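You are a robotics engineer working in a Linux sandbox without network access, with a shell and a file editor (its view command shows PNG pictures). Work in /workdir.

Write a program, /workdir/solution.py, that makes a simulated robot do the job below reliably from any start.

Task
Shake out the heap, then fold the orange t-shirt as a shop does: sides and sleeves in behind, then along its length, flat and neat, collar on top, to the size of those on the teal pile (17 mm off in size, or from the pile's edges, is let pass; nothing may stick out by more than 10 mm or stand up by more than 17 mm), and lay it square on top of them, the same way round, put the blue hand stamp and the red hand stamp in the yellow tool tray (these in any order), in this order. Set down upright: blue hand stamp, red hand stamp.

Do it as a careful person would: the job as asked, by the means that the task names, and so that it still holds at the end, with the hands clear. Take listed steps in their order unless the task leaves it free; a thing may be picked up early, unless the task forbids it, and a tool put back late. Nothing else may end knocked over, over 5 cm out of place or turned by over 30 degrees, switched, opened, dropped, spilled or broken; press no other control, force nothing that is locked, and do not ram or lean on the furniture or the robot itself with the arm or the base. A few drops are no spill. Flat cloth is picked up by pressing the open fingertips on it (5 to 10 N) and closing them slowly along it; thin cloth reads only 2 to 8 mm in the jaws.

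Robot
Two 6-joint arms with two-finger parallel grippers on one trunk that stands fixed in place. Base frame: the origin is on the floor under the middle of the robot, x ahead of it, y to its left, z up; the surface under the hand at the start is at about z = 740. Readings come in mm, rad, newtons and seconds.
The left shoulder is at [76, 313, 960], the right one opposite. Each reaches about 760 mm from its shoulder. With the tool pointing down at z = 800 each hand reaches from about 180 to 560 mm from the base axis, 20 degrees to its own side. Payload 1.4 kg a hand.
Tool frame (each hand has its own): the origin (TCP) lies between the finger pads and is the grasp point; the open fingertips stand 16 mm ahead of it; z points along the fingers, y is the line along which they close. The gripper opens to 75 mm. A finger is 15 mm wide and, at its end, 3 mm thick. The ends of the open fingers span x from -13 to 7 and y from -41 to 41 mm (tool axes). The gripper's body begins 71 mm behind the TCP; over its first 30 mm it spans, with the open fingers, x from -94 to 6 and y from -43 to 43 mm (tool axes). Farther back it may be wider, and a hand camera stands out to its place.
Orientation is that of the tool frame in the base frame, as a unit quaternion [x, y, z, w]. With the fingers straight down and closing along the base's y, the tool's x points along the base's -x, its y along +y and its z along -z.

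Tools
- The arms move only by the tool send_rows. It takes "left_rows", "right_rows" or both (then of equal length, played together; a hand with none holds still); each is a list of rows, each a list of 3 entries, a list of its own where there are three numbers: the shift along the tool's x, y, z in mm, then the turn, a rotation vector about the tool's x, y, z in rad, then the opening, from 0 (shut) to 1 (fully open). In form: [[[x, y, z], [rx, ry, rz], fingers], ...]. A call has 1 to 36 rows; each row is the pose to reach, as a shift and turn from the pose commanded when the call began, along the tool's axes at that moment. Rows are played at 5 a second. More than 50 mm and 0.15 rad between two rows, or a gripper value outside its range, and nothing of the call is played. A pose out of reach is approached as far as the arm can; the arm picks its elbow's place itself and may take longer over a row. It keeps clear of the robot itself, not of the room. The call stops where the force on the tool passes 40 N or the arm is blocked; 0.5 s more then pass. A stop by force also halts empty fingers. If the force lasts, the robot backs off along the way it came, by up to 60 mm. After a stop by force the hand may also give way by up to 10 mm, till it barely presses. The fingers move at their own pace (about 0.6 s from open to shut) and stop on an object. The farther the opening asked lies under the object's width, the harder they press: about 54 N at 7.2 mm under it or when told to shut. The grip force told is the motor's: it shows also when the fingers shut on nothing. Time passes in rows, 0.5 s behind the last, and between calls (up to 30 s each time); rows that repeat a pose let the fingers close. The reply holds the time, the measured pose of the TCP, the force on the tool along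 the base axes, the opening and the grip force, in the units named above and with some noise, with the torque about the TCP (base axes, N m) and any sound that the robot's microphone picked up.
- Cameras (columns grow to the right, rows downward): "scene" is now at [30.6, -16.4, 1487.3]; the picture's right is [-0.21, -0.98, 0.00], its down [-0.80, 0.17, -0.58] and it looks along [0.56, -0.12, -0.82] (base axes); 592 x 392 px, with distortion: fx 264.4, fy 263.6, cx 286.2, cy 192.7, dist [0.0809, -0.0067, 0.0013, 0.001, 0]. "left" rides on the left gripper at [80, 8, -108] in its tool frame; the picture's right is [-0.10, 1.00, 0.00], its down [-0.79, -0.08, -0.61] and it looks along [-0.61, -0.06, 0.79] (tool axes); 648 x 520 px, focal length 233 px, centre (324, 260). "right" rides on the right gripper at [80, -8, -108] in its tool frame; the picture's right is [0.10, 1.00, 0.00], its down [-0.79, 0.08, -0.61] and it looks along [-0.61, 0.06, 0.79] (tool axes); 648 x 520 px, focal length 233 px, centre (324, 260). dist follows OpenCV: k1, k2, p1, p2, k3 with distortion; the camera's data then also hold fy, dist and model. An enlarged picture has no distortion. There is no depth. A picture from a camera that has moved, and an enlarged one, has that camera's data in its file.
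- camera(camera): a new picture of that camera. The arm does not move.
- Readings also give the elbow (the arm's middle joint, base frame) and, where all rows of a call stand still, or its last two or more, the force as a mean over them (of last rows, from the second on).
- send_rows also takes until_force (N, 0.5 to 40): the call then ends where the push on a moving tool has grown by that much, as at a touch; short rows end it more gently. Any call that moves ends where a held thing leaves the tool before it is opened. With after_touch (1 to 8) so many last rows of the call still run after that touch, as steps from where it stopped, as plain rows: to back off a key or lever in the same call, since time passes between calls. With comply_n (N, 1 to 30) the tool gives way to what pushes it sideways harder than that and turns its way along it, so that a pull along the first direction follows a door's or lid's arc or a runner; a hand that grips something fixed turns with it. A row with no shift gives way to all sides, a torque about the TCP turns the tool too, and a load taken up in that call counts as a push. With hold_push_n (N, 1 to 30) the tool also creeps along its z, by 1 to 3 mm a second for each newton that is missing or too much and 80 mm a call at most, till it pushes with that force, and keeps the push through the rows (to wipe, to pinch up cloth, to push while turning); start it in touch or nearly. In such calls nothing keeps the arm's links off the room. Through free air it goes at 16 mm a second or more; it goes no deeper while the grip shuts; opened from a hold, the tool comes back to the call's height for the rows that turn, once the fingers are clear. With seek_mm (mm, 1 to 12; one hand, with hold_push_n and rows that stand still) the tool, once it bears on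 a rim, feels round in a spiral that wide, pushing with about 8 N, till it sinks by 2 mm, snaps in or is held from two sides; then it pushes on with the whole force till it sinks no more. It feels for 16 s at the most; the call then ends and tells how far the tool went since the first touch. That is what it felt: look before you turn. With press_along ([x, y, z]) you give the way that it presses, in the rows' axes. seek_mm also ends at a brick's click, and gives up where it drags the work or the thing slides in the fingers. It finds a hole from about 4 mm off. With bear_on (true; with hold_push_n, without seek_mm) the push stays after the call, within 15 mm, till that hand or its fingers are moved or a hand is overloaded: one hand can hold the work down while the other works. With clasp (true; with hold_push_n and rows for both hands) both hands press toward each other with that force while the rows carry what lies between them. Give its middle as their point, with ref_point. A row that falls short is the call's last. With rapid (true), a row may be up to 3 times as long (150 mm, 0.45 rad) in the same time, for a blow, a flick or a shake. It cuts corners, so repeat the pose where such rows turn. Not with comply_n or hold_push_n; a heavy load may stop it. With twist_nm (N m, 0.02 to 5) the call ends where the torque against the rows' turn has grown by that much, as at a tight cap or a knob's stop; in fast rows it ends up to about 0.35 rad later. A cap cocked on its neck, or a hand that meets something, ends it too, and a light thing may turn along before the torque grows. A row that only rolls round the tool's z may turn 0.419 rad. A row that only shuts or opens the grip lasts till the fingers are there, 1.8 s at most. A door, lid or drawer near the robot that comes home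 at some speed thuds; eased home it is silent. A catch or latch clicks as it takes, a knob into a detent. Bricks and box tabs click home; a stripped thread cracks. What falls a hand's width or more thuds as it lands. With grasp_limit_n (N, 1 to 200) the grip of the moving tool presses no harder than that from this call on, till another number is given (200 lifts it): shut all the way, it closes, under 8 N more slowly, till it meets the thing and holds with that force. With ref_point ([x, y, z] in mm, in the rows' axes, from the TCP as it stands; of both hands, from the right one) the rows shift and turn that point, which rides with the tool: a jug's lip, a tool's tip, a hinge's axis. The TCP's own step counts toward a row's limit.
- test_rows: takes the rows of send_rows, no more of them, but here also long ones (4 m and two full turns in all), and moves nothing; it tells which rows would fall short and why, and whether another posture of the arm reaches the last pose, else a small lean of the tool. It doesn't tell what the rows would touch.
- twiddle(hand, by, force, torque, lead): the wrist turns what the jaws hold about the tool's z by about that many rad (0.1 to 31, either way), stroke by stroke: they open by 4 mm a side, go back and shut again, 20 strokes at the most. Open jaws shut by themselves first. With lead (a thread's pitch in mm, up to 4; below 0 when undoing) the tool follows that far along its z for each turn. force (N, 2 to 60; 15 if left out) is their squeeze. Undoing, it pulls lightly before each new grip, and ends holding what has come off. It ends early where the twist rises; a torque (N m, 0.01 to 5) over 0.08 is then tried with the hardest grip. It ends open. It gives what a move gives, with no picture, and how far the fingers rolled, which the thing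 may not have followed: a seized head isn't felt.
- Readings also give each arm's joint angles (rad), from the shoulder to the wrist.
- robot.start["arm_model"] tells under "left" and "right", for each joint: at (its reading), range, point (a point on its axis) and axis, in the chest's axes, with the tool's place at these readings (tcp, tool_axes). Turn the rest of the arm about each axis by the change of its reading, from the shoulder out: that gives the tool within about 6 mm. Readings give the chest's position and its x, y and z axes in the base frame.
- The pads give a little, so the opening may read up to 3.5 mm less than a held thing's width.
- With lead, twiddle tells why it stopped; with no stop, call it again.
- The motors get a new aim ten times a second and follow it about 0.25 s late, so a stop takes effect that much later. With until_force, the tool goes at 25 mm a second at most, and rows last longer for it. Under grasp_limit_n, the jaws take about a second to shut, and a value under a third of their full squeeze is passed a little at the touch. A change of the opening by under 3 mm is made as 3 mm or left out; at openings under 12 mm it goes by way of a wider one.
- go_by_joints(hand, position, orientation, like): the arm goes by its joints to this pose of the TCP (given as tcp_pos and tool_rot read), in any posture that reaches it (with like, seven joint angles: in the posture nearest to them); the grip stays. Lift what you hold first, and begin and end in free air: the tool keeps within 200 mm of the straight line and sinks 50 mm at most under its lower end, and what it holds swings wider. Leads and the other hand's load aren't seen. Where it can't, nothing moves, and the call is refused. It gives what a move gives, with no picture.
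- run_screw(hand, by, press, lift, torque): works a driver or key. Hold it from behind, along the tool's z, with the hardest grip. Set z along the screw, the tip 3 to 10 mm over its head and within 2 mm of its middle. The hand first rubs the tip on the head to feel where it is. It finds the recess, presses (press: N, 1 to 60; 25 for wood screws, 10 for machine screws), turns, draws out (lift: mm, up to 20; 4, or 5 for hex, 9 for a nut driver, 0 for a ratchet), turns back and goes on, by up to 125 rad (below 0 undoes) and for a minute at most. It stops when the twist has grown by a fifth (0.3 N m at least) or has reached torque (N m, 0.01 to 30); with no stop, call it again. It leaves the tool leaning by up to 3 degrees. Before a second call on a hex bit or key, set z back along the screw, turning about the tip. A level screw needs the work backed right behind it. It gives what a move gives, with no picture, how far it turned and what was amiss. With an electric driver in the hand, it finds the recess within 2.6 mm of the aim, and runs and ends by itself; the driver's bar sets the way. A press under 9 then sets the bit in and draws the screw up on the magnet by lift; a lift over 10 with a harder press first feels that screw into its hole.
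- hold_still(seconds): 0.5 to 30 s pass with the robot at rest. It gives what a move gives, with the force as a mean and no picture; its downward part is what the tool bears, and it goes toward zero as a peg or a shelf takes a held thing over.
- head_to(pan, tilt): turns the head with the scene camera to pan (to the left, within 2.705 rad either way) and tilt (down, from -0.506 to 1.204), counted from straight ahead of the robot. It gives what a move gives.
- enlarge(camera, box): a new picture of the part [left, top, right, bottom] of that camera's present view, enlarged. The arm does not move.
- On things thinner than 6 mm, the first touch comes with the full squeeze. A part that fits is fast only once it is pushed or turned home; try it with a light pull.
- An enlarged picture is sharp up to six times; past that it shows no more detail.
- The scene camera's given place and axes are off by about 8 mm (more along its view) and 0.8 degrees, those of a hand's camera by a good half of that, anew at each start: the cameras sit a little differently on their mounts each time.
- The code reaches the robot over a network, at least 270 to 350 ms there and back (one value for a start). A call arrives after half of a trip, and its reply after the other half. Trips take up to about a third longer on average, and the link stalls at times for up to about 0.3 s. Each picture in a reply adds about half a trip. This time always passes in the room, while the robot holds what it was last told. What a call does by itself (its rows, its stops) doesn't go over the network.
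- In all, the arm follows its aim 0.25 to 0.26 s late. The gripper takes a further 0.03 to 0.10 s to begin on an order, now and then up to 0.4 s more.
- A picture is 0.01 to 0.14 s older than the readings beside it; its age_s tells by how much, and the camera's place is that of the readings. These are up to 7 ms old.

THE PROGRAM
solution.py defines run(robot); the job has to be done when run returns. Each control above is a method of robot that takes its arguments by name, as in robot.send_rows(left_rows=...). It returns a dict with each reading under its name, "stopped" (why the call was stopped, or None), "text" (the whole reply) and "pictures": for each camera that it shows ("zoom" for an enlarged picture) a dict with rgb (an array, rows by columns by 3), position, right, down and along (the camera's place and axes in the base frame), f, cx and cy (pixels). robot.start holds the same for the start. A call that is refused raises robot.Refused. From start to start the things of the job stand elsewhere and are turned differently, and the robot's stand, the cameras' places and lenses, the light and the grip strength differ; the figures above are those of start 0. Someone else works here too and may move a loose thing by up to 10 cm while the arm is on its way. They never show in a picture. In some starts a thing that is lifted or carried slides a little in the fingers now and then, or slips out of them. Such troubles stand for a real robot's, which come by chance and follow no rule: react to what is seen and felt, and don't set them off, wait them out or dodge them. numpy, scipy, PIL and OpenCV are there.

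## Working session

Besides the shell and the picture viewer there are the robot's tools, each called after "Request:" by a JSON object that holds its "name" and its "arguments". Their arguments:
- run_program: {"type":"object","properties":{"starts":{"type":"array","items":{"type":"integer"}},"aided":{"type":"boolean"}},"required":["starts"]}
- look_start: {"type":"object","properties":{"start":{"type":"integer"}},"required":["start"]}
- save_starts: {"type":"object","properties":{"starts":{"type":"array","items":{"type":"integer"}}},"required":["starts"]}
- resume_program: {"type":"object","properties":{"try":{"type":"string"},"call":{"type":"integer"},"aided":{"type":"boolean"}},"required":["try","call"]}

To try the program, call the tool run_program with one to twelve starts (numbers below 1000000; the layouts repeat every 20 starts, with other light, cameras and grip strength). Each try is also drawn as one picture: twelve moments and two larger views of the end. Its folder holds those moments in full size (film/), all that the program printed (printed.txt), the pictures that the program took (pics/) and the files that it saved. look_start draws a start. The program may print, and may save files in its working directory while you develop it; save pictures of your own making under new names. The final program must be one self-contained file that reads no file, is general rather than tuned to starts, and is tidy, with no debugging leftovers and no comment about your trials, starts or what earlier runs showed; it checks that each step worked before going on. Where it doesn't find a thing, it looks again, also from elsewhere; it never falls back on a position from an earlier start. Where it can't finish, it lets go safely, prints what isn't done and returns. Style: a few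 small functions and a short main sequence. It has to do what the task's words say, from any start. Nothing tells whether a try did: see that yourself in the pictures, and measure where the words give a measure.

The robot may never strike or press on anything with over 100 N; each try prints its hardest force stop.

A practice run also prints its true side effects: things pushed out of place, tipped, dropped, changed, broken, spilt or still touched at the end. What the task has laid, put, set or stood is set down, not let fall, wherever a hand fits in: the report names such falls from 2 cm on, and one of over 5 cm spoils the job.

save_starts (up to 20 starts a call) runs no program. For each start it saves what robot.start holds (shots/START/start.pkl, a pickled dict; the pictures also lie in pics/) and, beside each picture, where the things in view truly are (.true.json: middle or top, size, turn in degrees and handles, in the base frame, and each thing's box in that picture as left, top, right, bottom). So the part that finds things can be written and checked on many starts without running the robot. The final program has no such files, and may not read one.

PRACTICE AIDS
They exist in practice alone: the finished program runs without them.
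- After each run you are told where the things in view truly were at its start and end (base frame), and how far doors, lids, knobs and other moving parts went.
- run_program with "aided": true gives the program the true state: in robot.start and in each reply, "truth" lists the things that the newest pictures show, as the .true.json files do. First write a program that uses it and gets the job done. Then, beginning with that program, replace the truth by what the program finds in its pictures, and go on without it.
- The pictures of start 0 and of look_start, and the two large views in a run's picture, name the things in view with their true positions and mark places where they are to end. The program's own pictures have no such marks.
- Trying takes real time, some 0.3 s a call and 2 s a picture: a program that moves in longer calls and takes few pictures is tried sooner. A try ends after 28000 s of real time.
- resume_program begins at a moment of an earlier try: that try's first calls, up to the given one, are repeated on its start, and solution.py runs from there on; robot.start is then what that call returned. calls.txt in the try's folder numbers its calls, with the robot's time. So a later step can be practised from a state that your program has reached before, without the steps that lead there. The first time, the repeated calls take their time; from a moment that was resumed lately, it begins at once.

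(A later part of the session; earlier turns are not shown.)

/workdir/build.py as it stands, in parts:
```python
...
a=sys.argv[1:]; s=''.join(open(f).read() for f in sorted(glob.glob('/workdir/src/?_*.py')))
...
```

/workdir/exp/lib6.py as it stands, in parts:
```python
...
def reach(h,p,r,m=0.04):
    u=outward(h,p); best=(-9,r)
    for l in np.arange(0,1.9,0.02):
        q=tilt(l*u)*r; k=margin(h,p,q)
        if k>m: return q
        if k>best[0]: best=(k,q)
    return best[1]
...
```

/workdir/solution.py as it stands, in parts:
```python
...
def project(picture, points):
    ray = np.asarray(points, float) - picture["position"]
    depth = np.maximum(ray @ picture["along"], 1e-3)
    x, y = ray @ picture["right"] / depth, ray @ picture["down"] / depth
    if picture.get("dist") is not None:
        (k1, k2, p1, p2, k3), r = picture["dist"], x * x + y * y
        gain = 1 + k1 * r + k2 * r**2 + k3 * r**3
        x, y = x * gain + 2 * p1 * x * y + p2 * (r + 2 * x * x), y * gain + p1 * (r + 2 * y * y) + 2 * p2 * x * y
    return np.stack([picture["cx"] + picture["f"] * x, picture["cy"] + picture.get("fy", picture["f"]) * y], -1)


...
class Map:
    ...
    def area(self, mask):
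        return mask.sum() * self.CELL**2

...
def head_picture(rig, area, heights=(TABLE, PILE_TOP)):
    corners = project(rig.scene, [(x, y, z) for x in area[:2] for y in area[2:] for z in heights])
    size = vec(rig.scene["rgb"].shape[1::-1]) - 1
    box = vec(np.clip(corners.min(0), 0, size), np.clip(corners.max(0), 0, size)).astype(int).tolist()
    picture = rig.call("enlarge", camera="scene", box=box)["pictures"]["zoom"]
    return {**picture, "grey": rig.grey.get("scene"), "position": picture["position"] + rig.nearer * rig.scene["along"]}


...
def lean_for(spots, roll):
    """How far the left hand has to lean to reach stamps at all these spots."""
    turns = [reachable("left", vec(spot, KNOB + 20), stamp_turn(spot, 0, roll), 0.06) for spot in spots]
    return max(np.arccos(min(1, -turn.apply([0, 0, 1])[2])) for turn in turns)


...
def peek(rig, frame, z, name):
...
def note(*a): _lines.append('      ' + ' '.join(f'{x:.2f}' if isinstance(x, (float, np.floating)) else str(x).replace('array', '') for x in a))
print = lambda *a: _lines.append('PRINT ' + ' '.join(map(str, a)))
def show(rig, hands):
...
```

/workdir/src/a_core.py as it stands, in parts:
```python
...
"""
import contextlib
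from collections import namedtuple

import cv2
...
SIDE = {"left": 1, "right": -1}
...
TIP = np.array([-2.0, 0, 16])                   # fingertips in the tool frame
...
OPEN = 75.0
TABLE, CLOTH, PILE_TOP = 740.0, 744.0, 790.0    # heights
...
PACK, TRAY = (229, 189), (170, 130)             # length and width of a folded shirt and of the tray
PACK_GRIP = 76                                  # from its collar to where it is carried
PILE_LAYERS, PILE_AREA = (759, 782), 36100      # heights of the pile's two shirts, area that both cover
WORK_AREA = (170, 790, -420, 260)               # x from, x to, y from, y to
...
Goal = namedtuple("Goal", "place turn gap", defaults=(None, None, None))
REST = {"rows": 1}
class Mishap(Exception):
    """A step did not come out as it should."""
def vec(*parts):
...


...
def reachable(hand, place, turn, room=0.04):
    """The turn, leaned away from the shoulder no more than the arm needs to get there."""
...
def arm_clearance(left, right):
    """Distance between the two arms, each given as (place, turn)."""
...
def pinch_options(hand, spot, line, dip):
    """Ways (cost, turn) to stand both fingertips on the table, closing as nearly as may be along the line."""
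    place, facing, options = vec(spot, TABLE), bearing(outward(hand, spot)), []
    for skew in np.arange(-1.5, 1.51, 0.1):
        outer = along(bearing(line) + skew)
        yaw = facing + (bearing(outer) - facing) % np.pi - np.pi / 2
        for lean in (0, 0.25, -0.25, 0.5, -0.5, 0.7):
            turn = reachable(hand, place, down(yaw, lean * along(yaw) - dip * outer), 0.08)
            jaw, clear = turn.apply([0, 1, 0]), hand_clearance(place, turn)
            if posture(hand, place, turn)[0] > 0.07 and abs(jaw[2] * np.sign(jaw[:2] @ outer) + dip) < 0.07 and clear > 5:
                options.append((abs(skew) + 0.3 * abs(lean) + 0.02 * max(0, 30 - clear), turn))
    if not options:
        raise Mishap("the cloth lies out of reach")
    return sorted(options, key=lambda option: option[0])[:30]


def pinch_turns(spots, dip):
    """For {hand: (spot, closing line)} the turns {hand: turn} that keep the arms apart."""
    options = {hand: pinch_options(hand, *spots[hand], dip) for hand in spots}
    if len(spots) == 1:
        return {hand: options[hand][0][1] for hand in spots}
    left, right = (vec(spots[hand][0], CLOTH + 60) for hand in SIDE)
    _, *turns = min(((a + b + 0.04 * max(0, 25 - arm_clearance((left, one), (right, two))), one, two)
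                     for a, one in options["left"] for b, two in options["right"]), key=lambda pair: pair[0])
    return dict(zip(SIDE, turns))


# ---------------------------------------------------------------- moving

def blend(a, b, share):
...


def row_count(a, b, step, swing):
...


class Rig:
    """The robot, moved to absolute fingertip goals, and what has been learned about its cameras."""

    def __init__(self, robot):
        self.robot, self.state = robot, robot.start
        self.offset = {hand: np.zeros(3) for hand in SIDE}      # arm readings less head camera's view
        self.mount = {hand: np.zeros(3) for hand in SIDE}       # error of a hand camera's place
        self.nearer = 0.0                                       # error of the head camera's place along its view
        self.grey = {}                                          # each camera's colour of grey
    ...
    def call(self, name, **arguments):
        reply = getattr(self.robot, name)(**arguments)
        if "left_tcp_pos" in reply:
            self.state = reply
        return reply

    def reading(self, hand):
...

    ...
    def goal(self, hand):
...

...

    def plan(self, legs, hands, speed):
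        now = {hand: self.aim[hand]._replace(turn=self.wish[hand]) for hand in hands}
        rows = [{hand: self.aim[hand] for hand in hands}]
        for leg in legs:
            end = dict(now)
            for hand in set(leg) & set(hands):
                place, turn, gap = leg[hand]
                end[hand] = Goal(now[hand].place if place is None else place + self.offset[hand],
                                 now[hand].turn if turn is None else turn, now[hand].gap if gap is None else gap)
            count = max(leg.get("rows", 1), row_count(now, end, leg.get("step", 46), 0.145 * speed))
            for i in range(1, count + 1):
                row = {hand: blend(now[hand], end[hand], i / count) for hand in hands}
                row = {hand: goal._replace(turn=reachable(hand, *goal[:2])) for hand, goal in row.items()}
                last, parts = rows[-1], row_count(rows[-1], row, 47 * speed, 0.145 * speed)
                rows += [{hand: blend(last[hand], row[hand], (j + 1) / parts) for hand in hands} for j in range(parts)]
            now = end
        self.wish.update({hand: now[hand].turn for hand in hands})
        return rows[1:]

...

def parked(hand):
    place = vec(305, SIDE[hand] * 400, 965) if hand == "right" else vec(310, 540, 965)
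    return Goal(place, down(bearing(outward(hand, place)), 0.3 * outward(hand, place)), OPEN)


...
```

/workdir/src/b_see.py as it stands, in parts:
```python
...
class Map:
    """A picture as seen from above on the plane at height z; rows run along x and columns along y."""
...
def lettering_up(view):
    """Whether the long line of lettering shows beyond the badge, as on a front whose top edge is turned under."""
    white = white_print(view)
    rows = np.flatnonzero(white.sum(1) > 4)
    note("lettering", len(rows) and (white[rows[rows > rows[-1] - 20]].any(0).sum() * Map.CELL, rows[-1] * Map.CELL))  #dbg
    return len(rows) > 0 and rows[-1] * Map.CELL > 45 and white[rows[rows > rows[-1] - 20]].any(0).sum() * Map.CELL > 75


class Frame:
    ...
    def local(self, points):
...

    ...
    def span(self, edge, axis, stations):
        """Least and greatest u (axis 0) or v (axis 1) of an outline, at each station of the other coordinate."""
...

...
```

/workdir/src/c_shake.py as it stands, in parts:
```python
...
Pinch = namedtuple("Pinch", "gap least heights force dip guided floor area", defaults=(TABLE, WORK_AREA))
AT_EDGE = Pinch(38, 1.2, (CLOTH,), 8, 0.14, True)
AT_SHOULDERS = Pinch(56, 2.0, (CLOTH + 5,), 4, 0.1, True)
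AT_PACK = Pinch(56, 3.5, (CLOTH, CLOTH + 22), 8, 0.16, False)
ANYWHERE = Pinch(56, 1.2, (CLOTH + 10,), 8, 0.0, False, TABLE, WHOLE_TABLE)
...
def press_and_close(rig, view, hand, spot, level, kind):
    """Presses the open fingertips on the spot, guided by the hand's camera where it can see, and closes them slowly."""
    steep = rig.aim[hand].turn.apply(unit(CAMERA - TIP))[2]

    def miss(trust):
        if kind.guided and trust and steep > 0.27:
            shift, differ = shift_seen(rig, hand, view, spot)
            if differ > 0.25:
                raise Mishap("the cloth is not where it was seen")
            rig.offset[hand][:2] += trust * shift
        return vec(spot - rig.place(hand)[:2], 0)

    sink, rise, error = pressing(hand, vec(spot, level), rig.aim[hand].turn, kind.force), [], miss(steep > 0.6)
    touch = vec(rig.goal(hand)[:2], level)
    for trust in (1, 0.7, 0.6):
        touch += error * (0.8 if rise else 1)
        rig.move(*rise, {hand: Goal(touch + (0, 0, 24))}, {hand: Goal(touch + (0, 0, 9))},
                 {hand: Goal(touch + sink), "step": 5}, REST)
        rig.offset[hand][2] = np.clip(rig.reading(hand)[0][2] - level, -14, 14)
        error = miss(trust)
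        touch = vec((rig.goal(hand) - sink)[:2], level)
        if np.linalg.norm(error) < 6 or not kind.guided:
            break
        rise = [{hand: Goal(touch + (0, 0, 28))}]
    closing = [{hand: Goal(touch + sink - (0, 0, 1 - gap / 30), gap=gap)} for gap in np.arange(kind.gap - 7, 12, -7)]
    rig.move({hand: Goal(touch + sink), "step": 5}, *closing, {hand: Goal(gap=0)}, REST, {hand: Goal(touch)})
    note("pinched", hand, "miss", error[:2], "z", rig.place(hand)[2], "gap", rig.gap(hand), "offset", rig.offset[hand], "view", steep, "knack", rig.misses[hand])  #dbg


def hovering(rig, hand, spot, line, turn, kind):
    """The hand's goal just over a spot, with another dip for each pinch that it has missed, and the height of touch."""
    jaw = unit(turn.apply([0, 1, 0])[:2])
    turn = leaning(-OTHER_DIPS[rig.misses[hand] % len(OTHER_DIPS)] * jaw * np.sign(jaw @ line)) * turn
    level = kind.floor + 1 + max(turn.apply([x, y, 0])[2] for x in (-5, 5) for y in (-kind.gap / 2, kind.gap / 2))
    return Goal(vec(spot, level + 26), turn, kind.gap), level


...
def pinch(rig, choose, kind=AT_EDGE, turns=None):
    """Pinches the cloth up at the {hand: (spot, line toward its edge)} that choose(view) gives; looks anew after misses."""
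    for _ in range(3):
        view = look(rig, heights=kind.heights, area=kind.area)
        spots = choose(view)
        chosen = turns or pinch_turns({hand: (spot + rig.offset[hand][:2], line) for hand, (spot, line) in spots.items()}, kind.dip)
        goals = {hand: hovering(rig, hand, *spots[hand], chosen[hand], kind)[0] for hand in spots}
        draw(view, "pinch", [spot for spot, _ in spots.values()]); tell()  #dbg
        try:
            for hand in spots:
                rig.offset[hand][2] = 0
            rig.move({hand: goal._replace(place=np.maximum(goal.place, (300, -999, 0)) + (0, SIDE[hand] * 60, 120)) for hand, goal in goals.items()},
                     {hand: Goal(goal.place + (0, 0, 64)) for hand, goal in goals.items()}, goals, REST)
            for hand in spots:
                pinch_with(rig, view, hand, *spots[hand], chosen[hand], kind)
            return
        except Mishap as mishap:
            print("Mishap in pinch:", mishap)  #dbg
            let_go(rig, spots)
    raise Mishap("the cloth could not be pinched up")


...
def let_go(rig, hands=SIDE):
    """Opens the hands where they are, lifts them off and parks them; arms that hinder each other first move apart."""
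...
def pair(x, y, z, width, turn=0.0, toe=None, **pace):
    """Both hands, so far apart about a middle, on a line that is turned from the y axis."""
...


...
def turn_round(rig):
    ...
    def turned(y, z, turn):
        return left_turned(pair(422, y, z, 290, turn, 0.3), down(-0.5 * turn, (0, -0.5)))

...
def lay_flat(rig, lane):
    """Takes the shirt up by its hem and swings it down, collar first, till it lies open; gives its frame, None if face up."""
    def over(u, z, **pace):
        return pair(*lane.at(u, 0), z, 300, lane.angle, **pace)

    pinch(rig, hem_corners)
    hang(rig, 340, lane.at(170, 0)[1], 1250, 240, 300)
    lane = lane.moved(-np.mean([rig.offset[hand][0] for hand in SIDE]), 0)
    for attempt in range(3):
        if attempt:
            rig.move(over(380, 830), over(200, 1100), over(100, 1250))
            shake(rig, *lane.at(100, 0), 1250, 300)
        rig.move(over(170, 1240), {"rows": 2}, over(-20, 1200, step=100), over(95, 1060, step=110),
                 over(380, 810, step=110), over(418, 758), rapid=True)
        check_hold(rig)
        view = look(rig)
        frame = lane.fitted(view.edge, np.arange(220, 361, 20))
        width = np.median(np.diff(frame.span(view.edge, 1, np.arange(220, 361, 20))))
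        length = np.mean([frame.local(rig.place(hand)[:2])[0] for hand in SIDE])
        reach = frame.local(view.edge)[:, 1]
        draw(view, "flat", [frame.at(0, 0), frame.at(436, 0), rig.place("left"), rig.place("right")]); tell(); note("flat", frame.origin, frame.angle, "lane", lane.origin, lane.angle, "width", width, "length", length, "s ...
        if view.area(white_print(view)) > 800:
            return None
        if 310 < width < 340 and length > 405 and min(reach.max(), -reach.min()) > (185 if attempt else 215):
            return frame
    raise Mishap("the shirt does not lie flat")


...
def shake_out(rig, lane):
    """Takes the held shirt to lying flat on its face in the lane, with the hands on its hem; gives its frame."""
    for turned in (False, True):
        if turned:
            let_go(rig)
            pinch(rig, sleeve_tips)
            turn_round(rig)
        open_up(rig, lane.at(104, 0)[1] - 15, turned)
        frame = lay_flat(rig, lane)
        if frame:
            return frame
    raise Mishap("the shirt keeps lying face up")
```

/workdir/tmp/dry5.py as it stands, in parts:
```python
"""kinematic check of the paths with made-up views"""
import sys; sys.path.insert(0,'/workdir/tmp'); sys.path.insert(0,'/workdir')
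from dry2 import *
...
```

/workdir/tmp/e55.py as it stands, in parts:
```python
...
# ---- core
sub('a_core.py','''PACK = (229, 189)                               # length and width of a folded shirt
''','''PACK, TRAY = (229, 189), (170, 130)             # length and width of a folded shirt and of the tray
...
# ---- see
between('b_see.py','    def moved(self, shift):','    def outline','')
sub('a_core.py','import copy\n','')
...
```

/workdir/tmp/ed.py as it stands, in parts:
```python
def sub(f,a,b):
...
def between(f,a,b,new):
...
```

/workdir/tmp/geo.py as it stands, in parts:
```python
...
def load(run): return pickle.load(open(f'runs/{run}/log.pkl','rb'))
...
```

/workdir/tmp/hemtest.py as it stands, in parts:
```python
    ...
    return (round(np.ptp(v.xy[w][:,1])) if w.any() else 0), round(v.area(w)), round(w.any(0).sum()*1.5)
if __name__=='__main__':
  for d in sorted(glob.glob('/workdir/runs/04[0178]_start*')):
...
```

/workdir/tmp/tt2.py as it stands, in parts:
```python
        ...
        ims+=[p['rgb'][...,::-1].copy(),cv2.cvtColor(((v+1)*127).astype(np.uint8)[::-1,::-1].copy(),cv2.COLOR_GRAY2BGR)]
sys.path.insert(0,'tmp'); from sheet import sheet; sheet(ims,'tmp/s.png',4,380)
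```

```bash
cd /workdir; mkdir -p tmp/src_055 && cp src/*.py tmp/src_055/; cat > tmp/e1.py <<'E'
import sys; sys.path.insert(0,'/workdir/tmp')
from ed import *
# ---- core
sub('a_core.py','import contextlib\n','import contextlib\nimport re\n')
sub('a_core.py','PACK_GRIP = 76                                  # from its collar to where it is carried\n','')
sub('a_core.py','0.02 * max(0, 30 - clear), turn))','0.02 * max(0, 35 - clear) + 0.15 * max(0, 20 - clear), (place + (0, 0, 60), turn)))')
sub('a_core.py','"""Ways (cost, turn) to stand','"""Ways (cost, pose) to stand')
between('a_core.py','def pinch_turns','# ---------------------------------------------------------------- moving','''def pinch_turns(rig, spots, dip):
    """For {hand: (spot, closing line)} the turns {hand: turn} that keep the arms apart."""
    left, right = (pinch_options(hand, spots[hand][0] + rig.offset[hand][:2], spots[hand][1], dip) if hand in spots
                   else [(0, rig.reading(hand))] for hand in SIDE)
    _, *poses = min(((a + b + 0.04 * max(0, 25 - arm_clearance(one, two)), one, two) for a, one in left for b, two in right),
                    key=lambda option: option[0])
    return {hand: turn for hand, (_, turn) in zip(SIDE, poses)}


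''')
sub('a_core.py','''class Rig:''','''def rows_between(a, b, speed):
    parts = row_count(a, b, 47 * speed, 0.145 * speed)
    return [{hand: blend(a[hand], b[hand], (i + 1) / parts) for hand in a} for i in range(parts)]


class Rig:''')
sub('a_core.py','''        reply = getattr(self.robot, name)(**arguments)
''','''        try:
            reply = getattr(self.robot, name)(**arguments)
        except self.robot.Refused as refusal:
            raise Mishap(f"{name} was refused: {refusal}") from refusal
''')
between('a_core.py','    def plan(self','def parked','''    def start_afresh(self, hand, gap):
        self.aim[hand] = Goal(*self.reading(hand), gap)
        self.wish[hand] = self.aim[hand].turn

    def plan(self, legs, hands, speed):
        now = {hand: self.aim[hand]._replace(turn=self.wish[hand]) for hand in hands}
        rows = [{hand: self.aim[hand] for hand in hands}]
        for leg in legs:
            end = dict(now)
            for hand in set(leg) & set(hands):
                place, turn, gap = leg[hand]
                end[hand] = Goal(now[hand].place if place is None else place + self.offset[hand],
                                 now[hand].turn if turn is None else turn, now[hand].gap if gap is None else gap)
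            count = max(leg.get("rows", 1), row_count(now, end, leg.get("step", 46), 0.145 * speed))
            for i in range(1, count + 1):
                row = {hand: blend(now[hand], end[hand], i / count) for hand in hands}
                rows += rows_between(rows[-1], {hand: goal._replace(turn=reachable(hand, *goal[:2])) for hand, goal in row.items()}, speed)
            now = end
        self.wish.update({hand: now[hand].turn for hand in hands})
        return rows[1:]

    def send(self, rows, rapid):
        """Plays the rows; gives how many were played, and by how much the last of them fell short."""
        arguments, shut = {"rapid": True} if rapid else {}, [hand for hand in SIDE if self.aim[hand].gap == 0]
        for hand in rows[0]:
            start, back = self.aim[hand].place, self.aim[hand].turn.inv()
            arguments[hand + "_rows"] = [[(back.apply(place - turn.apply(TIP) - start) + TIP).tolist(), (back * turn).as_rotvec().tolist(), gap / OPEN]
                                         for place, turn, gap in (row[hand] for row in rows)]
        reply = self.call("send_rows", **arguments)
        short = re.search(r"\\(row (\\d+):.*?short by ([\\d.]+) mm", reply["text"])
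        played = int(short[1]) if short else len(rows)
        self.aim.update(rows[played - 1])
        show(self, list(rows[0]))  #dbg
        if reply["stopped"]:
            for hand in SIDE:
                self.start_afresh(hand, 0 if hand in shut and self.gap(hand) < 25 else min(OPEN, self.gap(hand)))
            raise Mishap(f"a move was {reply['stopped']}")
        if short:
            self.aim.update({hand: Goal(*self.reading(hand), self.aim[hand].gap) for hand in rows[0]})
        return played, 1 + float(short[2]) if short else 0

    def move(self, *legs, rapid=False):
        """Goes through the legs: {hand: Goal}, with "step" (mm a row) or "rows" (at least) for the pace."""
        hands, speed, shortfall = [hand for hand in SIDE if any(hand in leg for leg in legs)], 3 if rapid else 1, 0
        rows = self.plan(legs, hands, speed)
        while rows:
            rows = rows_between({hand: self.aim[hand] for hand in hands}, rows[0], speed) + rows[1:]
            played, short = self.send(rows[:36], rapid)
            rows, shortfall = rows[played:], shortfall + (short and 6 + short)
            if shortfall > 36:
                self.wish.update({hand: self.aim[hand].turn for hand in hands})
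                raise Mishap("a place is out of the arm's reach")


''')
# ---- seeing
sub('b_see.py','rows[-1] * Map.CELL > 45','rows[-1] * Map.CELL > 30')
# ---- pinching
sub('c_shake.py','AT_SHOULDERS = Pinch(56, 2.0, (CLOTH + 5,), 4, 0.1, True)','AT_SHOULDERS = Pinch(66, 2.9, (CLOTH + 5,), 4, 0.1, True)')
sub('c_shake.py','AT_PACK = Pinch(56, 3.5, (CLOTH, CLOTH + 22), 8, 0.16, False)','AT_PACK = Pinch(56, 4.5, (CLOTH + 12,), 8, 0.16, False)')
between('c_shake.py','    closing = [','def hovering','''    for _ in range(3):
        with contextlib.suppress(Mishap):
            closing = [{hand: Goal(touch + sink - (0, 0, 1 - gap / 30), gap=gap)} for gap in np.arange(rig.gap(hand) - 7, 12, -7)]
            rig.move({hand: Goal(touch + sink), "step": 5}, *closing, {hand: Goal(gap=0)}, REST, {hand: Goal(touch)})
            note("pinched", hand, "miss", error[:2], "z", rig.place(hand)[2], "gap", rig.gap(hand), "offset", rig.offset[hand], "view", steep, "knack", rig.misses[hand])  #dbg
            return
        sink = 0.7 * sink


''')
sub('c_shake.py','''        chosen = turns or pinch_turns({hand: (spot + rig.offset[hand][:2], line) for hand, (spot, line) in spots.items()}, kind.dip)
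''','''        chosen = turns or pinch_turns(rig, spots, kind.dip)
''')
sub('c_shake.py','pair(422, y, z, 290, turn, 0.3)','pair(440, y, z, 290, turn, 0.3)')
sub('c_shake.py','''        length = np.mean([frame.local(rig.place(hand)[:2])[0] for hand in SIDE])
''','''        length = frame.span(view.edge, 0, vec(-40, 0, 40))[:, 1].max()
''')
sub('c_shake.py','''        if 310 < width < 340 and length > 405 and min(reach.max(), -reach.min()) > (185 if attempt else 215):
            return frame''','''        if 305 < width < 345 and length > 400 and min(reach.max(), -reach.min()) > (175 if attempt else 195):
            let_go(rig)
            return frame''')
sub('c_shake.py','lying flat on its face in the lane, with the hands on its hem; gives','lying flat on its face in the lane; gives')
E
python3 tmp/e1.py; python3 build.py exp/e5.py; python3 - <<'E'
import sys; sys.path.insert(0,'/workdir')
import solution as S, numpy as np
for spot in ((500,230),(530,240),(620,230),(645,200),(660,260),(640,350),(700,350)):
    sp=S.vec(spot)
    print(spot,[ (r,round(S.lean_for([sp],r),2)) for r in (0,0.8,1.2,1.5,1.8,-1.5)])
E
grep -h "pinched" runs/055_*/log.txt | wc -l; for d in runs/055_*; do grep -B0 -A400 "fold end" $d/log.txt | grep -m2 pinched | awk '{for(i=1;i<=NF;i++) if($i=="gap") printf "%s ", $(i+1)}'; echo -n "| "; done; echo; grep -h "^      flat" runs/055_*/log.txt | sed 's/.*width/width/' | cut -c1-70
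```

```text
(500, 230) [(0, np.float64(0.0)), (0.8, np.float64(0.0)), (1.2, np.float64(0.0)), (1.5, np.float64(0.0)), (1.8, np.float64(0.0)), (-1.5, np.float64(0.0))]
(530, 240) [(0, np.float64(0.02)), (0.8, np.float64(0.0)), (1.2, np.float64(0.0)), (1.5, np.float64(0.0)), (1.8, np.float64(0.0)), (-1.5, np.float64(0.0))]
(620, 230) [(0, np.float64(0.38)), (0.8, np.float64(0.34)), (1.2, np.float64(0.28)), (1.5, np.float64(0.24)), (1.8, np.float64(0.18)), (-1.5, np.float64(0.24))]
(645, 200) [(0, np.float64(0.48)), (0.8, np.float64(0.44)), (1.2, np.float64(0.4)), (1.5, np.float64(0.34)), (1.8, np.float64(0.3)), (-1.5, np.float64(0.34))]
(660, 260) [(0, np.float64(0.52)), (0.8, np.float64(0.48)), (1.2, np.float64(0.42)), (1.5, np.float64(0.38)), (1.8, np.float64(0.32)), (-1.5, np.float64(0.38))]
(640, 350) [(0, np.float64(0.44)), (0.8, np.float64(0.4)), (1.2, np.float64(0.34)), (1.5, np.float64(0.3)), (1.8, np.float64(0.26)), (-1.5, np.float64(0.3))]
(700, 350) [(0, np.float64(0.68)), (0.8, np.float64(0.64)), (1.2, np.float64(0.58)), (1.5, np.float64(0.54)), (1.8, np.float64(0.48)), (-1.5, np.float64(0.54))]
215
4.70 4.00 | | 8.00 4.30 | | | 8.20 5.00 | | | 6.50 6.80 | 7.80 6.40 | 6.20 4.50 | 4.50 3.10 | 
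width 319.24 length 415.46 sleeves 243.15 -238.51 area 148513.50 white
width 323.15 length 435.53 sleeves 230.86 -206.18 area 142533.00 white
width 325.14 length 416.93 sleeves 249.42 -216.46 area 154167.75 white
width 322.44 length 418.42 sleeves 209.49 -251.02 area 149222.25 white
width 322.18 length 414.38 sleeves 202.06 -251.92 area 149762.25 white
width 318.34 length 416.13 sleeves 238.87 -212.28 area 147960.00 white
width 321.17 length 418.40 sleeves 206.91 -204.08 area 142267.50 white
width 321.47 length 419.66 sleeves 220.14 -201.41 area 142188.75 white
width 315.79 length 419.77 sleeves 246.68 -212.43 area 144180.00 white
width 315.73 length 387.90 sleeves 187.35 -230.91 area 136991.25 white
width 313.30 length 387.72 sleeves 189.82 -234.44 area 137556.00 white
width 314.24 length 387.52 sleeves 189.64 -231.54 area 137927.25 white
width 314.65 length 406.97 sleeves 190.07 -242.06 area 138143.25 white
width 314.86 length 402.00 sleeves 189.71 -239.05 area 137850.75 white
width 314.55 length 404.59 sleeves 187.93 -239.37 area 138258.00 white
width 324.10 length 423.43 sleeves 209.77 -249.67 area 149415.75 white
width 323.60 length 419.92 sleeves 203.15 -231.88 area 146511.00 white
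width 322.51 length 428.58 sleeves 247.61 -212.78 area 151391.25 white
width 324.01 length 416.10 sleeves 238.64 -215.15 area 148936.50 white
width 322.68 length 421.87 sleeves 247.46 -252.49 area 152500.50 white
width 317.34 length 422.93 sleeves 226.83 -231.33 area 142503.75 white
width 323.60 length 406.96 sleeves 196.81 -234.90 area 144506.25 white
width 321.83 length 400.62 sleeves 181.83 -235.30 area 141909.75 white
width 321.68 length 399.15 sleeves 183.25 -238.04 area 141801.75 white
width 321.33 length 412.83 sleeves 191.93 -233.31 area 143712.00 white
width 321.66 length 412.01 sleeves 186.28 -234.39 area 142103.25 white
width 320.82 length 416.59 sleeves 232.66 -246.46 area 144706.50 white
```

```bash
cd /workdir; python3 - <<'E'
import glob,cv2,numpy as np
ims=[]
for d in sorted(glob.glob('runs/055_*')):
    f=sorted(glob.glob(d+'/???_flat.png'))
    if f:
        im=cv2.imread(f[0]); im=im[40:,:]; im=cv2.resize(im,(520,int(im.shape[0]*520/im.shape[1]))); cv2.putText(im,d[-2:],(5,15),0,0.5,(0,255,255),1); ims.append(im[150:])
ims=ims[:12]+[np.zeros_like(ims[0])]*(12-len(ims))
cv2.imwrite('tmp/s.png',np.vstack([np.hstack(ims[i:i+3]) for i in range(0,12,3)]))
E
```

```text
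(no output)
```

View /workdir/tmp/s.png

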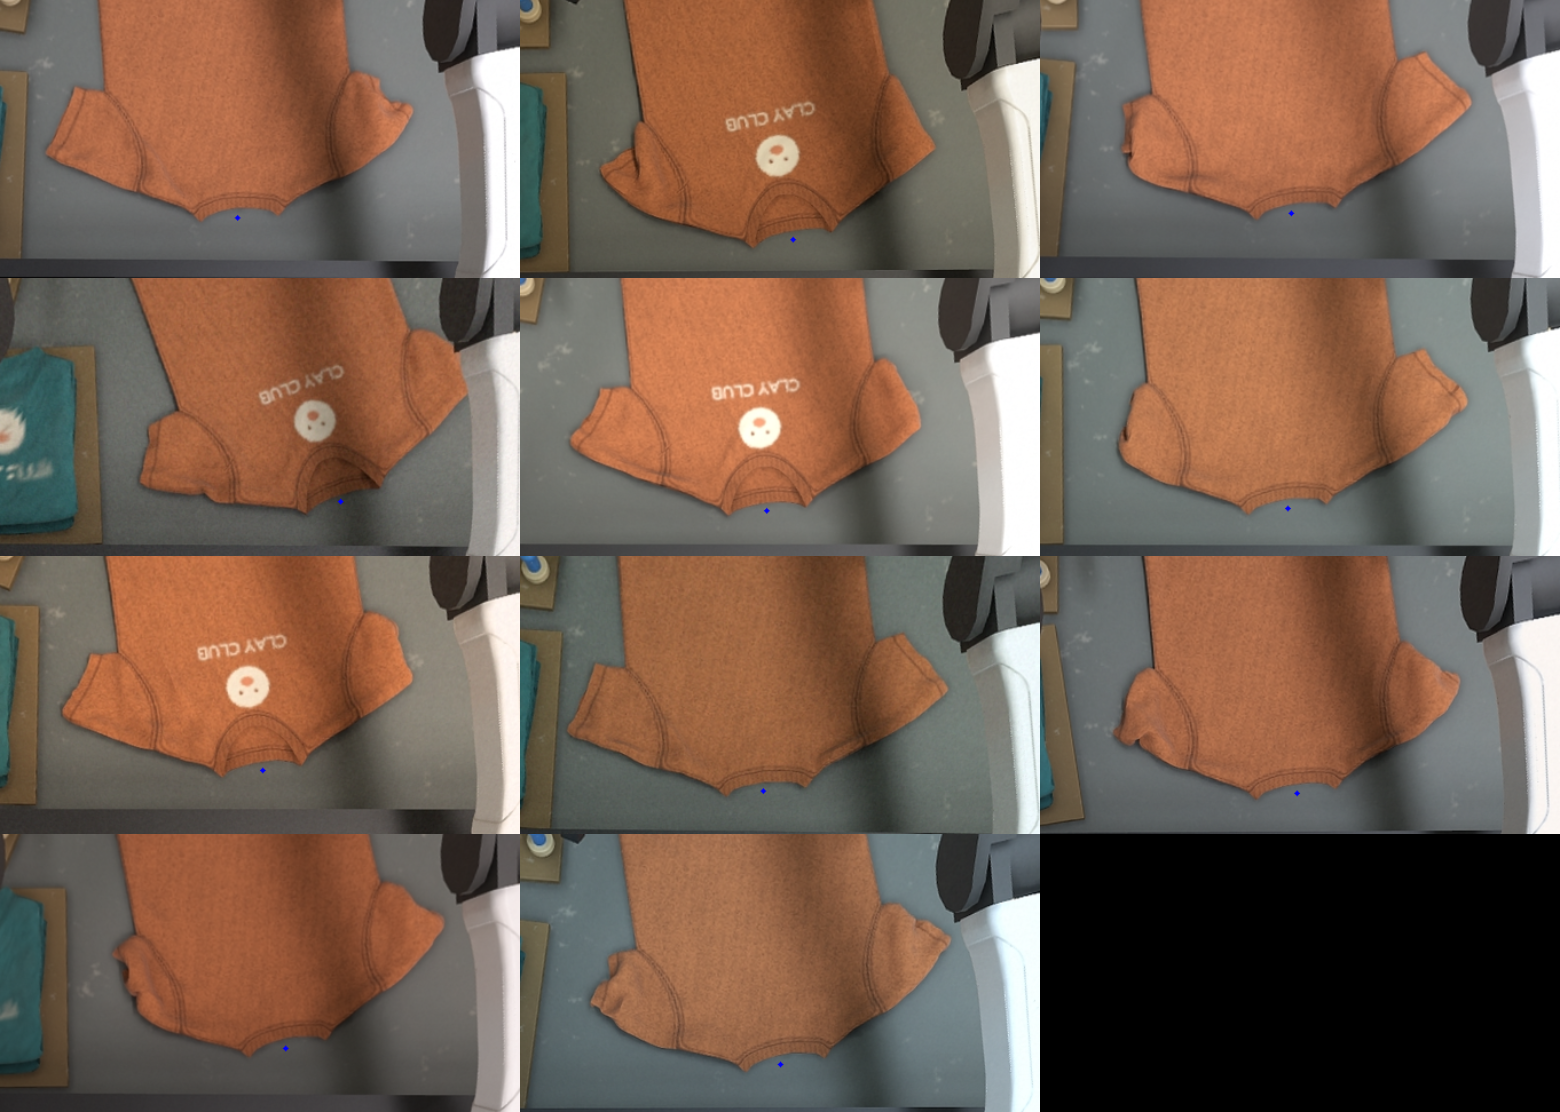

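```bash
cd /workdir; python3 - <<'E'
import glob,re,pickle,os
for d in sorted(glob.glob('runs/05[45]_*')):
    L=pickle.load(open(d+'/log.pkl','rb')); s=open(d+'/log.txt').read(); out=d[5:8]+'/'+d[-2:]
    fl=re.findall(r'sleeves ([-\d.]+) ([-\d.]+)',s)
    def top(f):
        i=int(os.path.basename(f)[:3]); t=[t for t in L[i][1].get('truth',[]) if 'orange' in t['name']]
        return int(t[0]['top_z']) if t else None
    for k in ('laid','flat','strip','pack','final'):
        fs=sorted(glob.glob(d+f'/???_{k}.png')); out+=f' {k} {[top(f) for f in fs][:5]}'
    print(out,[(round(float(a)),round(float(b))) for a,b in fl][:3])
E
```

```text
054/13 laid [801, 802, 784, 787] flat [780] strip [] pack [] final [] [(248, -236)]
054/19 laid [803, 796, 793, 792] flat [775, 775] strip [773, 773, 773] pack [] final [] [(228, -207), (238, -225)]
054/20 laid [787, 790] flat [788] strip [766] pack [789] final [834] [(244, -250)]
054/21 laid [789, 793] flat [774] strip [] pack [] final [] [(239, -221)]
054/22 laid [789, 786] flat [775] strip [767] pack [787] final [832] [(248, -248)]
054/23 laid [797, 798, 796, 793] flat [780] strip [] pack [] final [] [(247, -249)]
054/24 laid [794, 796, 779, 786] flat [776] strip [] pack [] final [] [(247, -224)]
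054/26 laid [785, 777] flat [772] strip [772] pack [791] final [827] [(247, -250)]
054/29 laid [788] flat [771, 771] strip [771] pack [791] final [830] [(206, -225), (207, -235)]
054/32 laid [795] flat [780, 780] strip [774, 774, 774] pack [] final [] [(204, -246), (201, -249)]
054/35 laid [792] flat [775, 780] strip [783, 781] pack [800] final [844] [(205, -225), (205, -246)]
054/38 laid [803] flat [785, 775] strip [] pack [] final [] [(201, -246), (201, -244)]
055/40 laid [788, 784] flat [784] strip [788] pack [783, 787] final [836] [(243, -239)]
055/41 laid [790, 776, 774, 788, 783] flat [765, 793] strip [] pack [] final [] [(231, -206), (249, -216)]
055/43 laid [798, 792] flat [779, 782] strip [781] pack [789, 784] final [845] [(209, -251), (202, -252)]
055/44 laid [804, 795, 799, 783, 781] flat [785, 777, 777] strip [779] pack [] final [] [(239, -212), (207, -204), (220, -201)]
055/45 laid [784, 782, 782, 796, 796] flat [771, 778, 773, 775, 774] strip [] pack [] final [] [(247, -212), (187, -231), (190, -234)]
055/47 laid [790, 789] flat [773, 780] strip [786] pack [784, 785] final [847] [(210, -250), (203, -232)]
055/49 laid [796, 788, 792, 789, 797] flat [] strip [] pack [] final [] []
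055/50 laid [781, 786, 800, 795] flat [781, 783] strip [783] pack [] final [] [(248, -213), (239, -215)]
055/52 laid [787, 787, 792, 792, 794] flat [780] strip [778] pack [781] final [] [(247, -252)]
055/53 laid [794, 795] flat [777] strip [784] pack [796, 795] final [850] [(227, -231)]
055/55 laid [792, 785] flat [785, 786, 784, 790, 788] strip [778] pack [782] final [832] [(197, -235), (182, -235), (183, -238)]
055/59 laid [795] flat [789] strip [784] pack [801, 800, 799] final [835] [(233, -246)]
```

```bash
cd /workdir; grep -h "land:" runs/055_start{40,53}/log.txt | tr -s ' ' | cut -c1-330; grep -h "land:" runs/054_start{22,26,29}/log.txt | tr -s ' ' | cut -c1-200;  grep -h -A3 "^      final" runs/055_start{40,53}/log.txt | tr -s ' ' | grep -v "^\[" | cut -c1-200; grep -h "^      pile" runs/055_start{40,53}/log.txt
```

```text
 land: 0.01 -11.51 turned -0.06 side [ -99. -105. -106. -106. -106. -107. -107. -107. -107. -107.] fold [213. 216. 217. 218. 220. 221. 222. 222. 222. 220. 190.] [(([101.6, -59.3]), 803), (([100.9, 56.2]), 811)]
 land: -11.21 -3.18 turned -0.02 side [-96. -97. -99. -99. -99. -98. -98. -98. -98. -98.] fold [204. 205. 206. 208. 209. 209. 209. 209. 209. 208. 208.] [(([105.3, -52.8]), 802), (([96.8, 62.9]), 812)]
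 land: -3.71 -0.97 turned -0.05 side [-85. -90. -94. -96. -96. -97. -97. -97. -97. -97.] fold [211. 213. 215. 215. 217. 217. 216. 216. 218. 216. 216.] [(([114.3, -49.9]), 802), (([107.6, 66. ]), 814)]
 land: 7.47 -5.16 turned 0.05 side [ -93. -94. -99. -103. -106. -107. -107. -104. -102. -99.] fold [225. 226. 227. 225. 225. 224. 222. 219. 216. 213. 209.] [(([ 98.4, -79.4]), 814), (([101.9, 69. ]), 826)]
 land: -6.69 -1.68 turned 0.07 side [ -91. -99. -103. -105. -104. -102. -99. -97. -96. -96.] fold [208. 210. 211. 211. 210. 210. 210. 209. 208. 205. 203.] [(([ 87.8, -71.6]), 814), (([98.7, 74.9]), 825)]
 land: 0.52 -0.91 turned 0.01 side [ -87. -94. -100. -102. -102. -101. -99. -98. -96. -96.] fold [214. 216. 217. 217. 219. 219. 219. 218. 217. 214. 212.] [(([ 90.6, -66.7]), 813), (([108.5, 79.7]), 822)]
 land: fold [ -8.7 -20.9] middle [-10.3 4.4] [(([ 62.7, -66.2]), 809), (([58.2, 63. ]), 821)]
 land: fold [-3.4 -8.8] middle [-2.3 -1.4] [(([ 68.1, -69.9]), 805), (([68. , 59.1]), 824)]
 land: fold [-10.8 -13.5] middle [ 7.2 19.9] [(([ 57. , -71.2]), 808), (([52.8, 69.7]), 811)]
 final [ 17.3 -97.2] [214.4 126.7] [[ 34. 31. 26. 17. 28. 31. 33. 33. 30. 27. 19.]
 [205. 208. 211. 211. 212. 212. 213. 213. 213. 214. 214.]] 
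 [[-77. -79. -79. -84. -86. -91. -94. -97. -95. -95. -95.]
 [112. 107. 101. 102. 103. 102. 105. 108. 127. 125. 119.]]
--
 final [ 18.2 -112.8] [219.4 117. ] [[ 28. 27. 34. 34. 33. 32. 30. 26. 18. 26. 31.]
 [212. 215. 217. 218. 219. 219. 219. 218. 217. 215. 213.]] 
 [[-105. -110. -113. -109. -105. -102. -101. -103. -103. -100. -98.]
 [ 103. 111. 112. 109. 110. 113. 114. 108. 114. 117. 115.]]
      pile [314.5 337.4] -0.01 ([311.0, 330.0, 780.0], -91.0)
      pile [314.5 337.3] -0.01 ([311.0, 330.0, 780.0], -91.0)
      pile [301.  329.5] 0.18 ([322.0, 321.0, 780.0], -80.0)
      pile [301.  329.5] 0.17 ([322.0, 321.0, 780.0], -80.0)
```

```bash
cd /workdir; python3 - <<'E'
import glob,re,pickle,os,numpy as np
np.set_printoptions(precision=0,suppress=True,linewidth=200)
for d in ['runs/054_start%d'%k for k in (19,20,22,26,29)]:
    L=pickle.load(open(d+'/log.pkl','rb')); s=open(d+'/log.txt').read()
    m=re.findall(r'\n      strip \[([^\]]*)\] ([-\d.]+)',s)[0]; o=np.array(m[0].split(),float); a=float(m[1]); R=np.array([[np.cos(a),np.sin(a)],[-np.sin(a),np.cos(a)]])
    f=sorted(glob.glob(d+'/???_strip.png'))[0]; i=int(os.path.basename(f)[:3]); t=[t for t in L[i][1]['truth'] if 'orange' in t['name']][0]
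    loc=lambda p:R@(np.array(p[:2])-o)
    print(d[-2:],'neck',loc(t['neck']),t['neck'][2],'own',[(loc(c),c[2]) for c in t['own_corners']],'\n   rect',[loc(c) for c in t['corners']], 'centre',loc(t['centre']))
print(t)
print([t for t in L[8][1]['truth'] if 'teal' in t['name']])
E
```

```text
19 neck [9. 0.] 743.0 own [(array([429.,  78.]), 746.0), (array([408., -28.]), 761.0), (array([102.,  13.]), 760.0), (array([115., -35.]), 747.0)] 
   rect [array([ 12., -85.]), array([429., -81.]), array([433.,  94.]), array([18., 89.])] centre [205.   1.]
20 neck [14. -1.] 743.0 own [(array([431.,  58.]), 755.0), (array([430., -59.]), 747.0), (array([105.,  57.]), 760.0), (array([ 87., -43.]), 749.0)] 
   rect [array([ 21., -80.]), array([426., -92.]), array([431., 111.]), array([24., 96.])] centre [209.   9.]
22 neck [31. -7.] 743.0 own [(array([456.,  31.]), 750.0), (array([437., -32.]), 756.0), (array([124.,  38.]), 758.0), (array([114., -52.]), 753.0)] 
   rect [array([ 38., -94.]), array([458., -88.]), array([457.,  75.]), array([47., 87.])] centre [229.  -7.]
26 neck [  5. -21.] 742.0 own [(array([426.,  35.]), 751.0), (array([425., -96.]), 754.0), (array([96., 17.]), 761.0), (array([ 74., -39.]), 756.0)] 
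   rect [array([  13., -109.]), array([ 427., -121.]), array([431.,  80.]), array([17., 78.])] centre [202. -18.]
29 neck [23. 15.] 743.0 own [(array([443.,  40.]), 751.0), (array([423., -15.]), 750.0), (array([135.,  29.]), 770.0), (array([88., 56.]), 752.0)] 
   rect [array([ 36., -81.]), array([449., -54.]), array([444., 107.]), array([24., 95.])] centre [221.  13.]
{'name': 'orange t-shirt', 'centre': [446.0, -36.0, 747.0], 'corners': [[270.0, -146.0, 751.0], [679.0, -82.0, 743.0], [660.0, 78.0, 742.0], [242.0, 28.0, 746.0]], 'top_z': 771.0, 'own_corners': [[665.0, 11.0, 751.0], [650.0, -45.0, 750.0], [359.0, -27.0, 770.0], [310.0, -5.0, 752.0]], 'lies_open': 0.55, 'neck': [249.0, -51.0, 743.0]}
[{'name': 'folded teal t-shirt', 'centre': [313.0, 332.0, 780.0], 'size': [189.0, 229.0, 21.0], 'yaw': -86.0, 'tilt': 0, 'foot_top_z': [770.0, 790.0]}, {'name': 'folded teal t-shirt', 'centre': [307.0, 337.0, 759.0], 'size': [189.0, 229.0, 21.0], 'yaw': -89.0, 'tilt': 0, 'foot_top_z': [749.0, 770.0]}]
```

```bash
cd /workdir; cat > tmp/stereo.py <<'E'
"""plane-sweep height map from two hand pictures"""
import sys,glob,pickle,os,numpy as np,cv2
sys.path.insert(0,'/workdir')
import solution as S
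def height(pics,area,zs,win=5):
    cost=[]
    for z in zs:
        ims=[]
        for p in pics:
            xy=np.stack(np.meshgrid(np.arange(*area[:2],1.5),np.arange(*area[2:],1.5),indexing='ij'),-1)
            px=S.project(p,np.dstack([xy,np.full(xy.shape[:2],z)])).astype(np.float32)
            g=np.log(cv2.GaussianBlur(p['rgb'].astype(np.float32).sum(-1),(0,0),p.get('blur',0.7))+10)
            w=cv2.remap(g,px,None,cv2.INTER_LINEAR); w=w-cv2.GaussianBlur(w,(0,0),4); ims.append(w/np.sqrt(cv2.GaussianBlur(w*w,(0,0),3)+1e-5))
        cost.append(sum(cv2.GaussianBlur(a*b,(0,0),win) for i,a in enumerate(ims) for b in ims[:i]))
    cost=np.array(cost); return zs[cost.argmax(0)],cost.max(0),cv2.remap(pics[0]['rgb'],S.project(pics[0],np.dstack([xy,zs[cost.argmax(0)]])).astype(np.float32),None,cv2.INTER_LINEAR)
def tile(H,C,rgb,lo,hi,name):
    col=cv2.applyColorMap(np.clip((H-lo)/(hi-lo)*255,0,255).astype(np.uint8),cv2.COLORMAP_TURBO); col[C<0.2]//=3
    im=np.vstack([cv2.resize(a[::-1,::-1].copy(),None,fx=1.6,fy=1.6) for a in (rgb[...,::-1],col)]); cv2.putText(im,name,(5,15),0,0.5,(0,255,255),1); return im
if __name__=='__main__':
    out=[]
    for d in sys.argv[1:]:
        L=pickle.load(open(d+'/log.pkl','rb')); fs=sorted(glob.glob(d+'/*peek.png'))[:2]
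        pics=[L[int(os.path.basename(f)[:3])][1]['pictures']['left'] for f in fs]
        c=np.mean([p['position'] for p in pics],0); H,C,rgb=height(pics,(c[0]-30,c[0]+290,c[1]-150,c[1]+150),np.arange(725,860,1.0))
        out.append(tile(H,C,rgb,780,850,d[-2:])); print(d,c); print(H[::-14,::-14].astype(int)-700)
    cv2.imwrite('/workdir/tmp/s.png',np.hstack(out))
E
python3 tmp/stereo.py runs/055_start40 runs/055_start53
```

```text
Traceback (most recent call last):
  File "/workdir/tmp/stereo.py", line 23, in <module>
    pics=[L[int(os.path.basename(f)[:3])][1]['pictures']['left'] for f in fs]
          ~~~~~~~~~~~~~~~~~~~~~~~~~~~~~~~~~~~~~~~~~~~~~~^^^^^^^^
KeyError: 'left'
```

View /workdir/tmp/s.png

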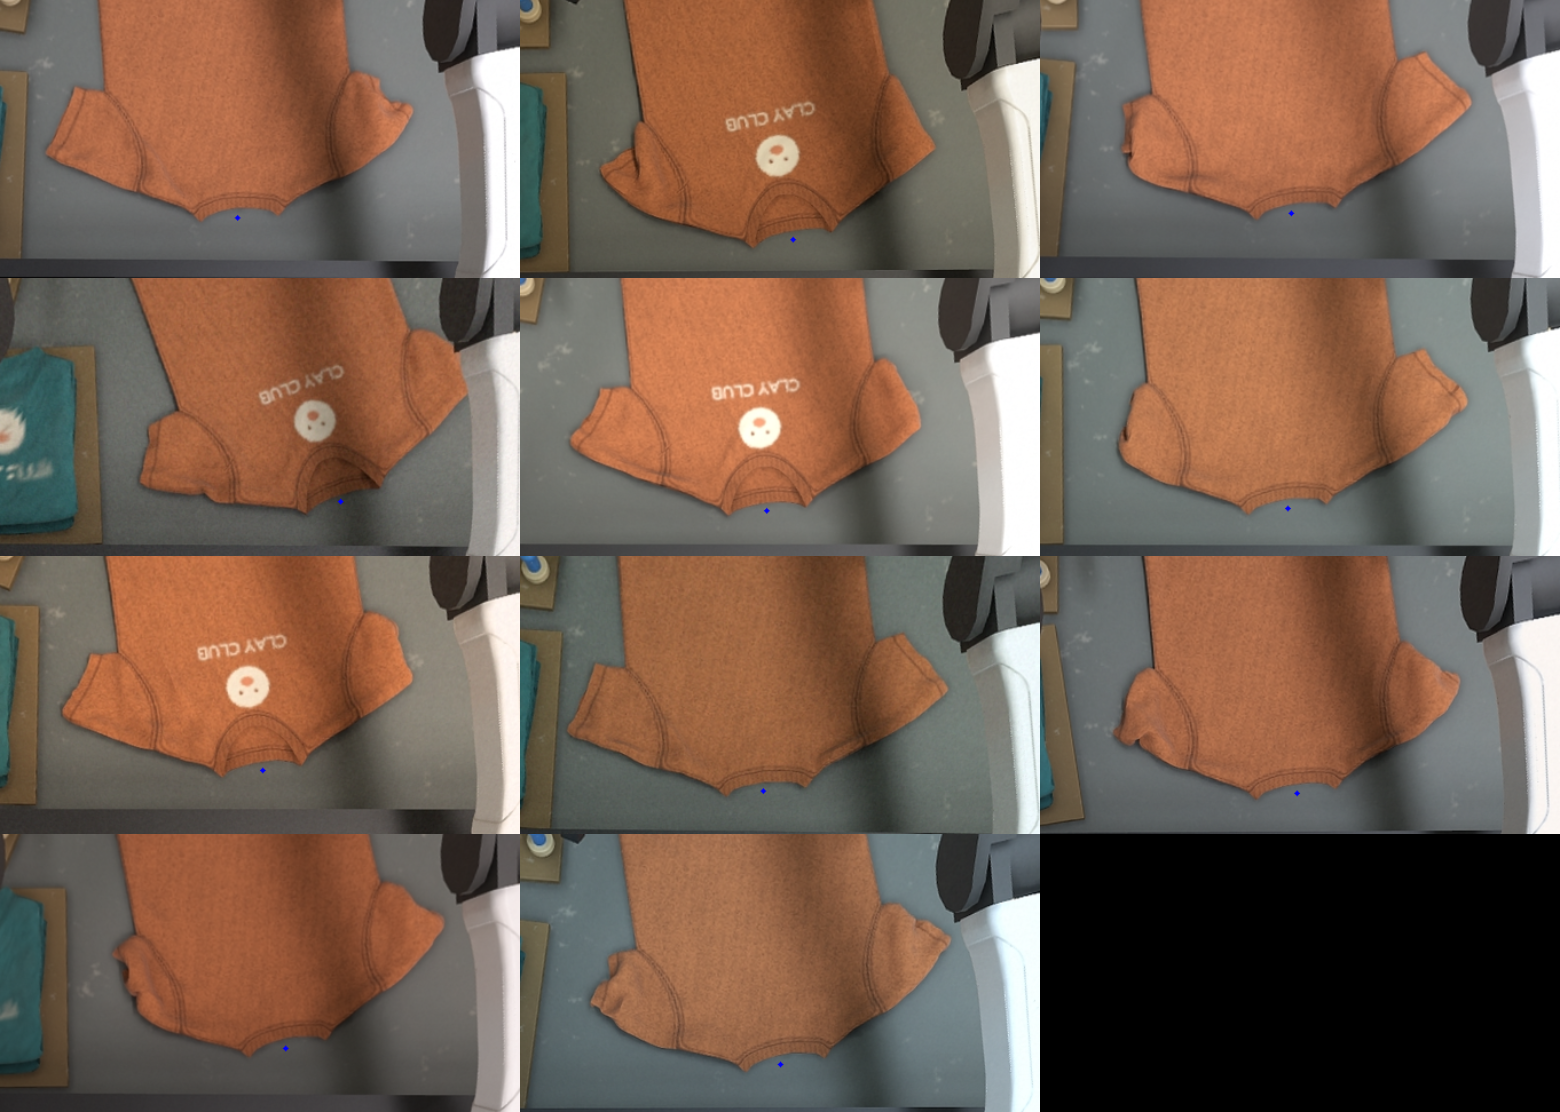

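```bash
cd /workdir; sed -i "s/pics=\[L\[int(os.path.basename(f)\[:3\])\]/pics=[L[int(os.path.basename(f)[:3])+1]/" tmp/stereo.py; python3 tmp/stereo.py runs/055_start40 runs/055_start53
```

```text
runs/055_start40 [ 199.   353.9 1044.2]
[[ 98  72  71 143 144 153  39  70  71  66  73  74 119  52 158]
 [ 34 134 122 156 105 159  34  78  36  33 151 151  25 159 140]
 [ 48  43 120  34  25  57 103  95 121  57  25 132 124 120  72]
 [ 87  84 154  90 158  62 122 105 115  97  40  68 129 120  49]
 [ 33  63  80  54  31  31  27 125 126 119 117  79 138 148 159]
 [ 25 106 134  55  50  93  25 145 143 140  96  88  48  25  39]
 [ 89  49  65  58 156 113 136 133 159 156 111 111 122 121  72]
 [ 33  58  83  68 105 120 149  25 147  93 123 122 133 130 121]
 [ 80  68  89 127 113 121 127  41 123 130 131 133 139 138 159]
 [ 97 102 108  86 124 127 128 130 131 129 133 136 137 143  25]
 [ 99 103  77 107 135 138 141 141 139 133 128  54 140 141  66]
 [112 130  69  95 123 145 142 140 136 133 131 142 148 147  49]
 [ 79  36  66  89 135 143 141 137  25 129 130 142 143 144 151]
 [ 72  89  73  89 132 138 138 127 125 127 131 136 139 138  26]
 [ 66  65  67  70  76 104 139 151 157 159 122  93  73  40 159]
 [ 40  55  75  25 113  77  90 104  47 128 121  25  25  81 120]]
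runs/055_start53 [ 196.   295.6 1055.9]
[[117  63  30  30  81  80  80  79  80  70  97  25  99 135  78]
 [ 46 140 150 104 104 105 100 127 135 102 108  58  51  93  84]
 [ 54  76  97  55 123 125 120  72 132 148  25  75  28 146  34]
 [ 52  93 140  56 140 142 140  77  44 151 138  29  25 106 114]
 [ 65  93  25  25  31 159 159  64  48 137 150  39  87  65 159]
 [ 41  47 119  41  94  44 159 140  25  33  78 100  93  25  90]
 [ 67 115 117 121  70  72 102 153  32 100  99 101  98  97  93]
 [ 25 120 118 154 153  88  31  94  95  27  99 104 102  25  40]
 [117 128 116 156  97  99  90  85  28  96 104 113 112  31 143]
 [ 75  61 116 126 122 105 112  27  82  89  88 114 109  31  28]
 [ 71  69 113 122 107  99 131  80  78  80 104 111 111  54  31]
 [ 61  73 105 109  38 143 159  80  76  89 101 107 105  25 134]
 [ 45  65  90 101  98  94  81  82  25  26  25  25  29  25 159]
 [ 37  64  81  98 103 111 157 131  64  69  25  25 158 138  69]
 [ 25  73  25  52 100 136 159 159 141 144 105  49  25  25 114]
 [ 44  49  97 110 113 106 119 109 111 115 116 119 121 119 116]]
```

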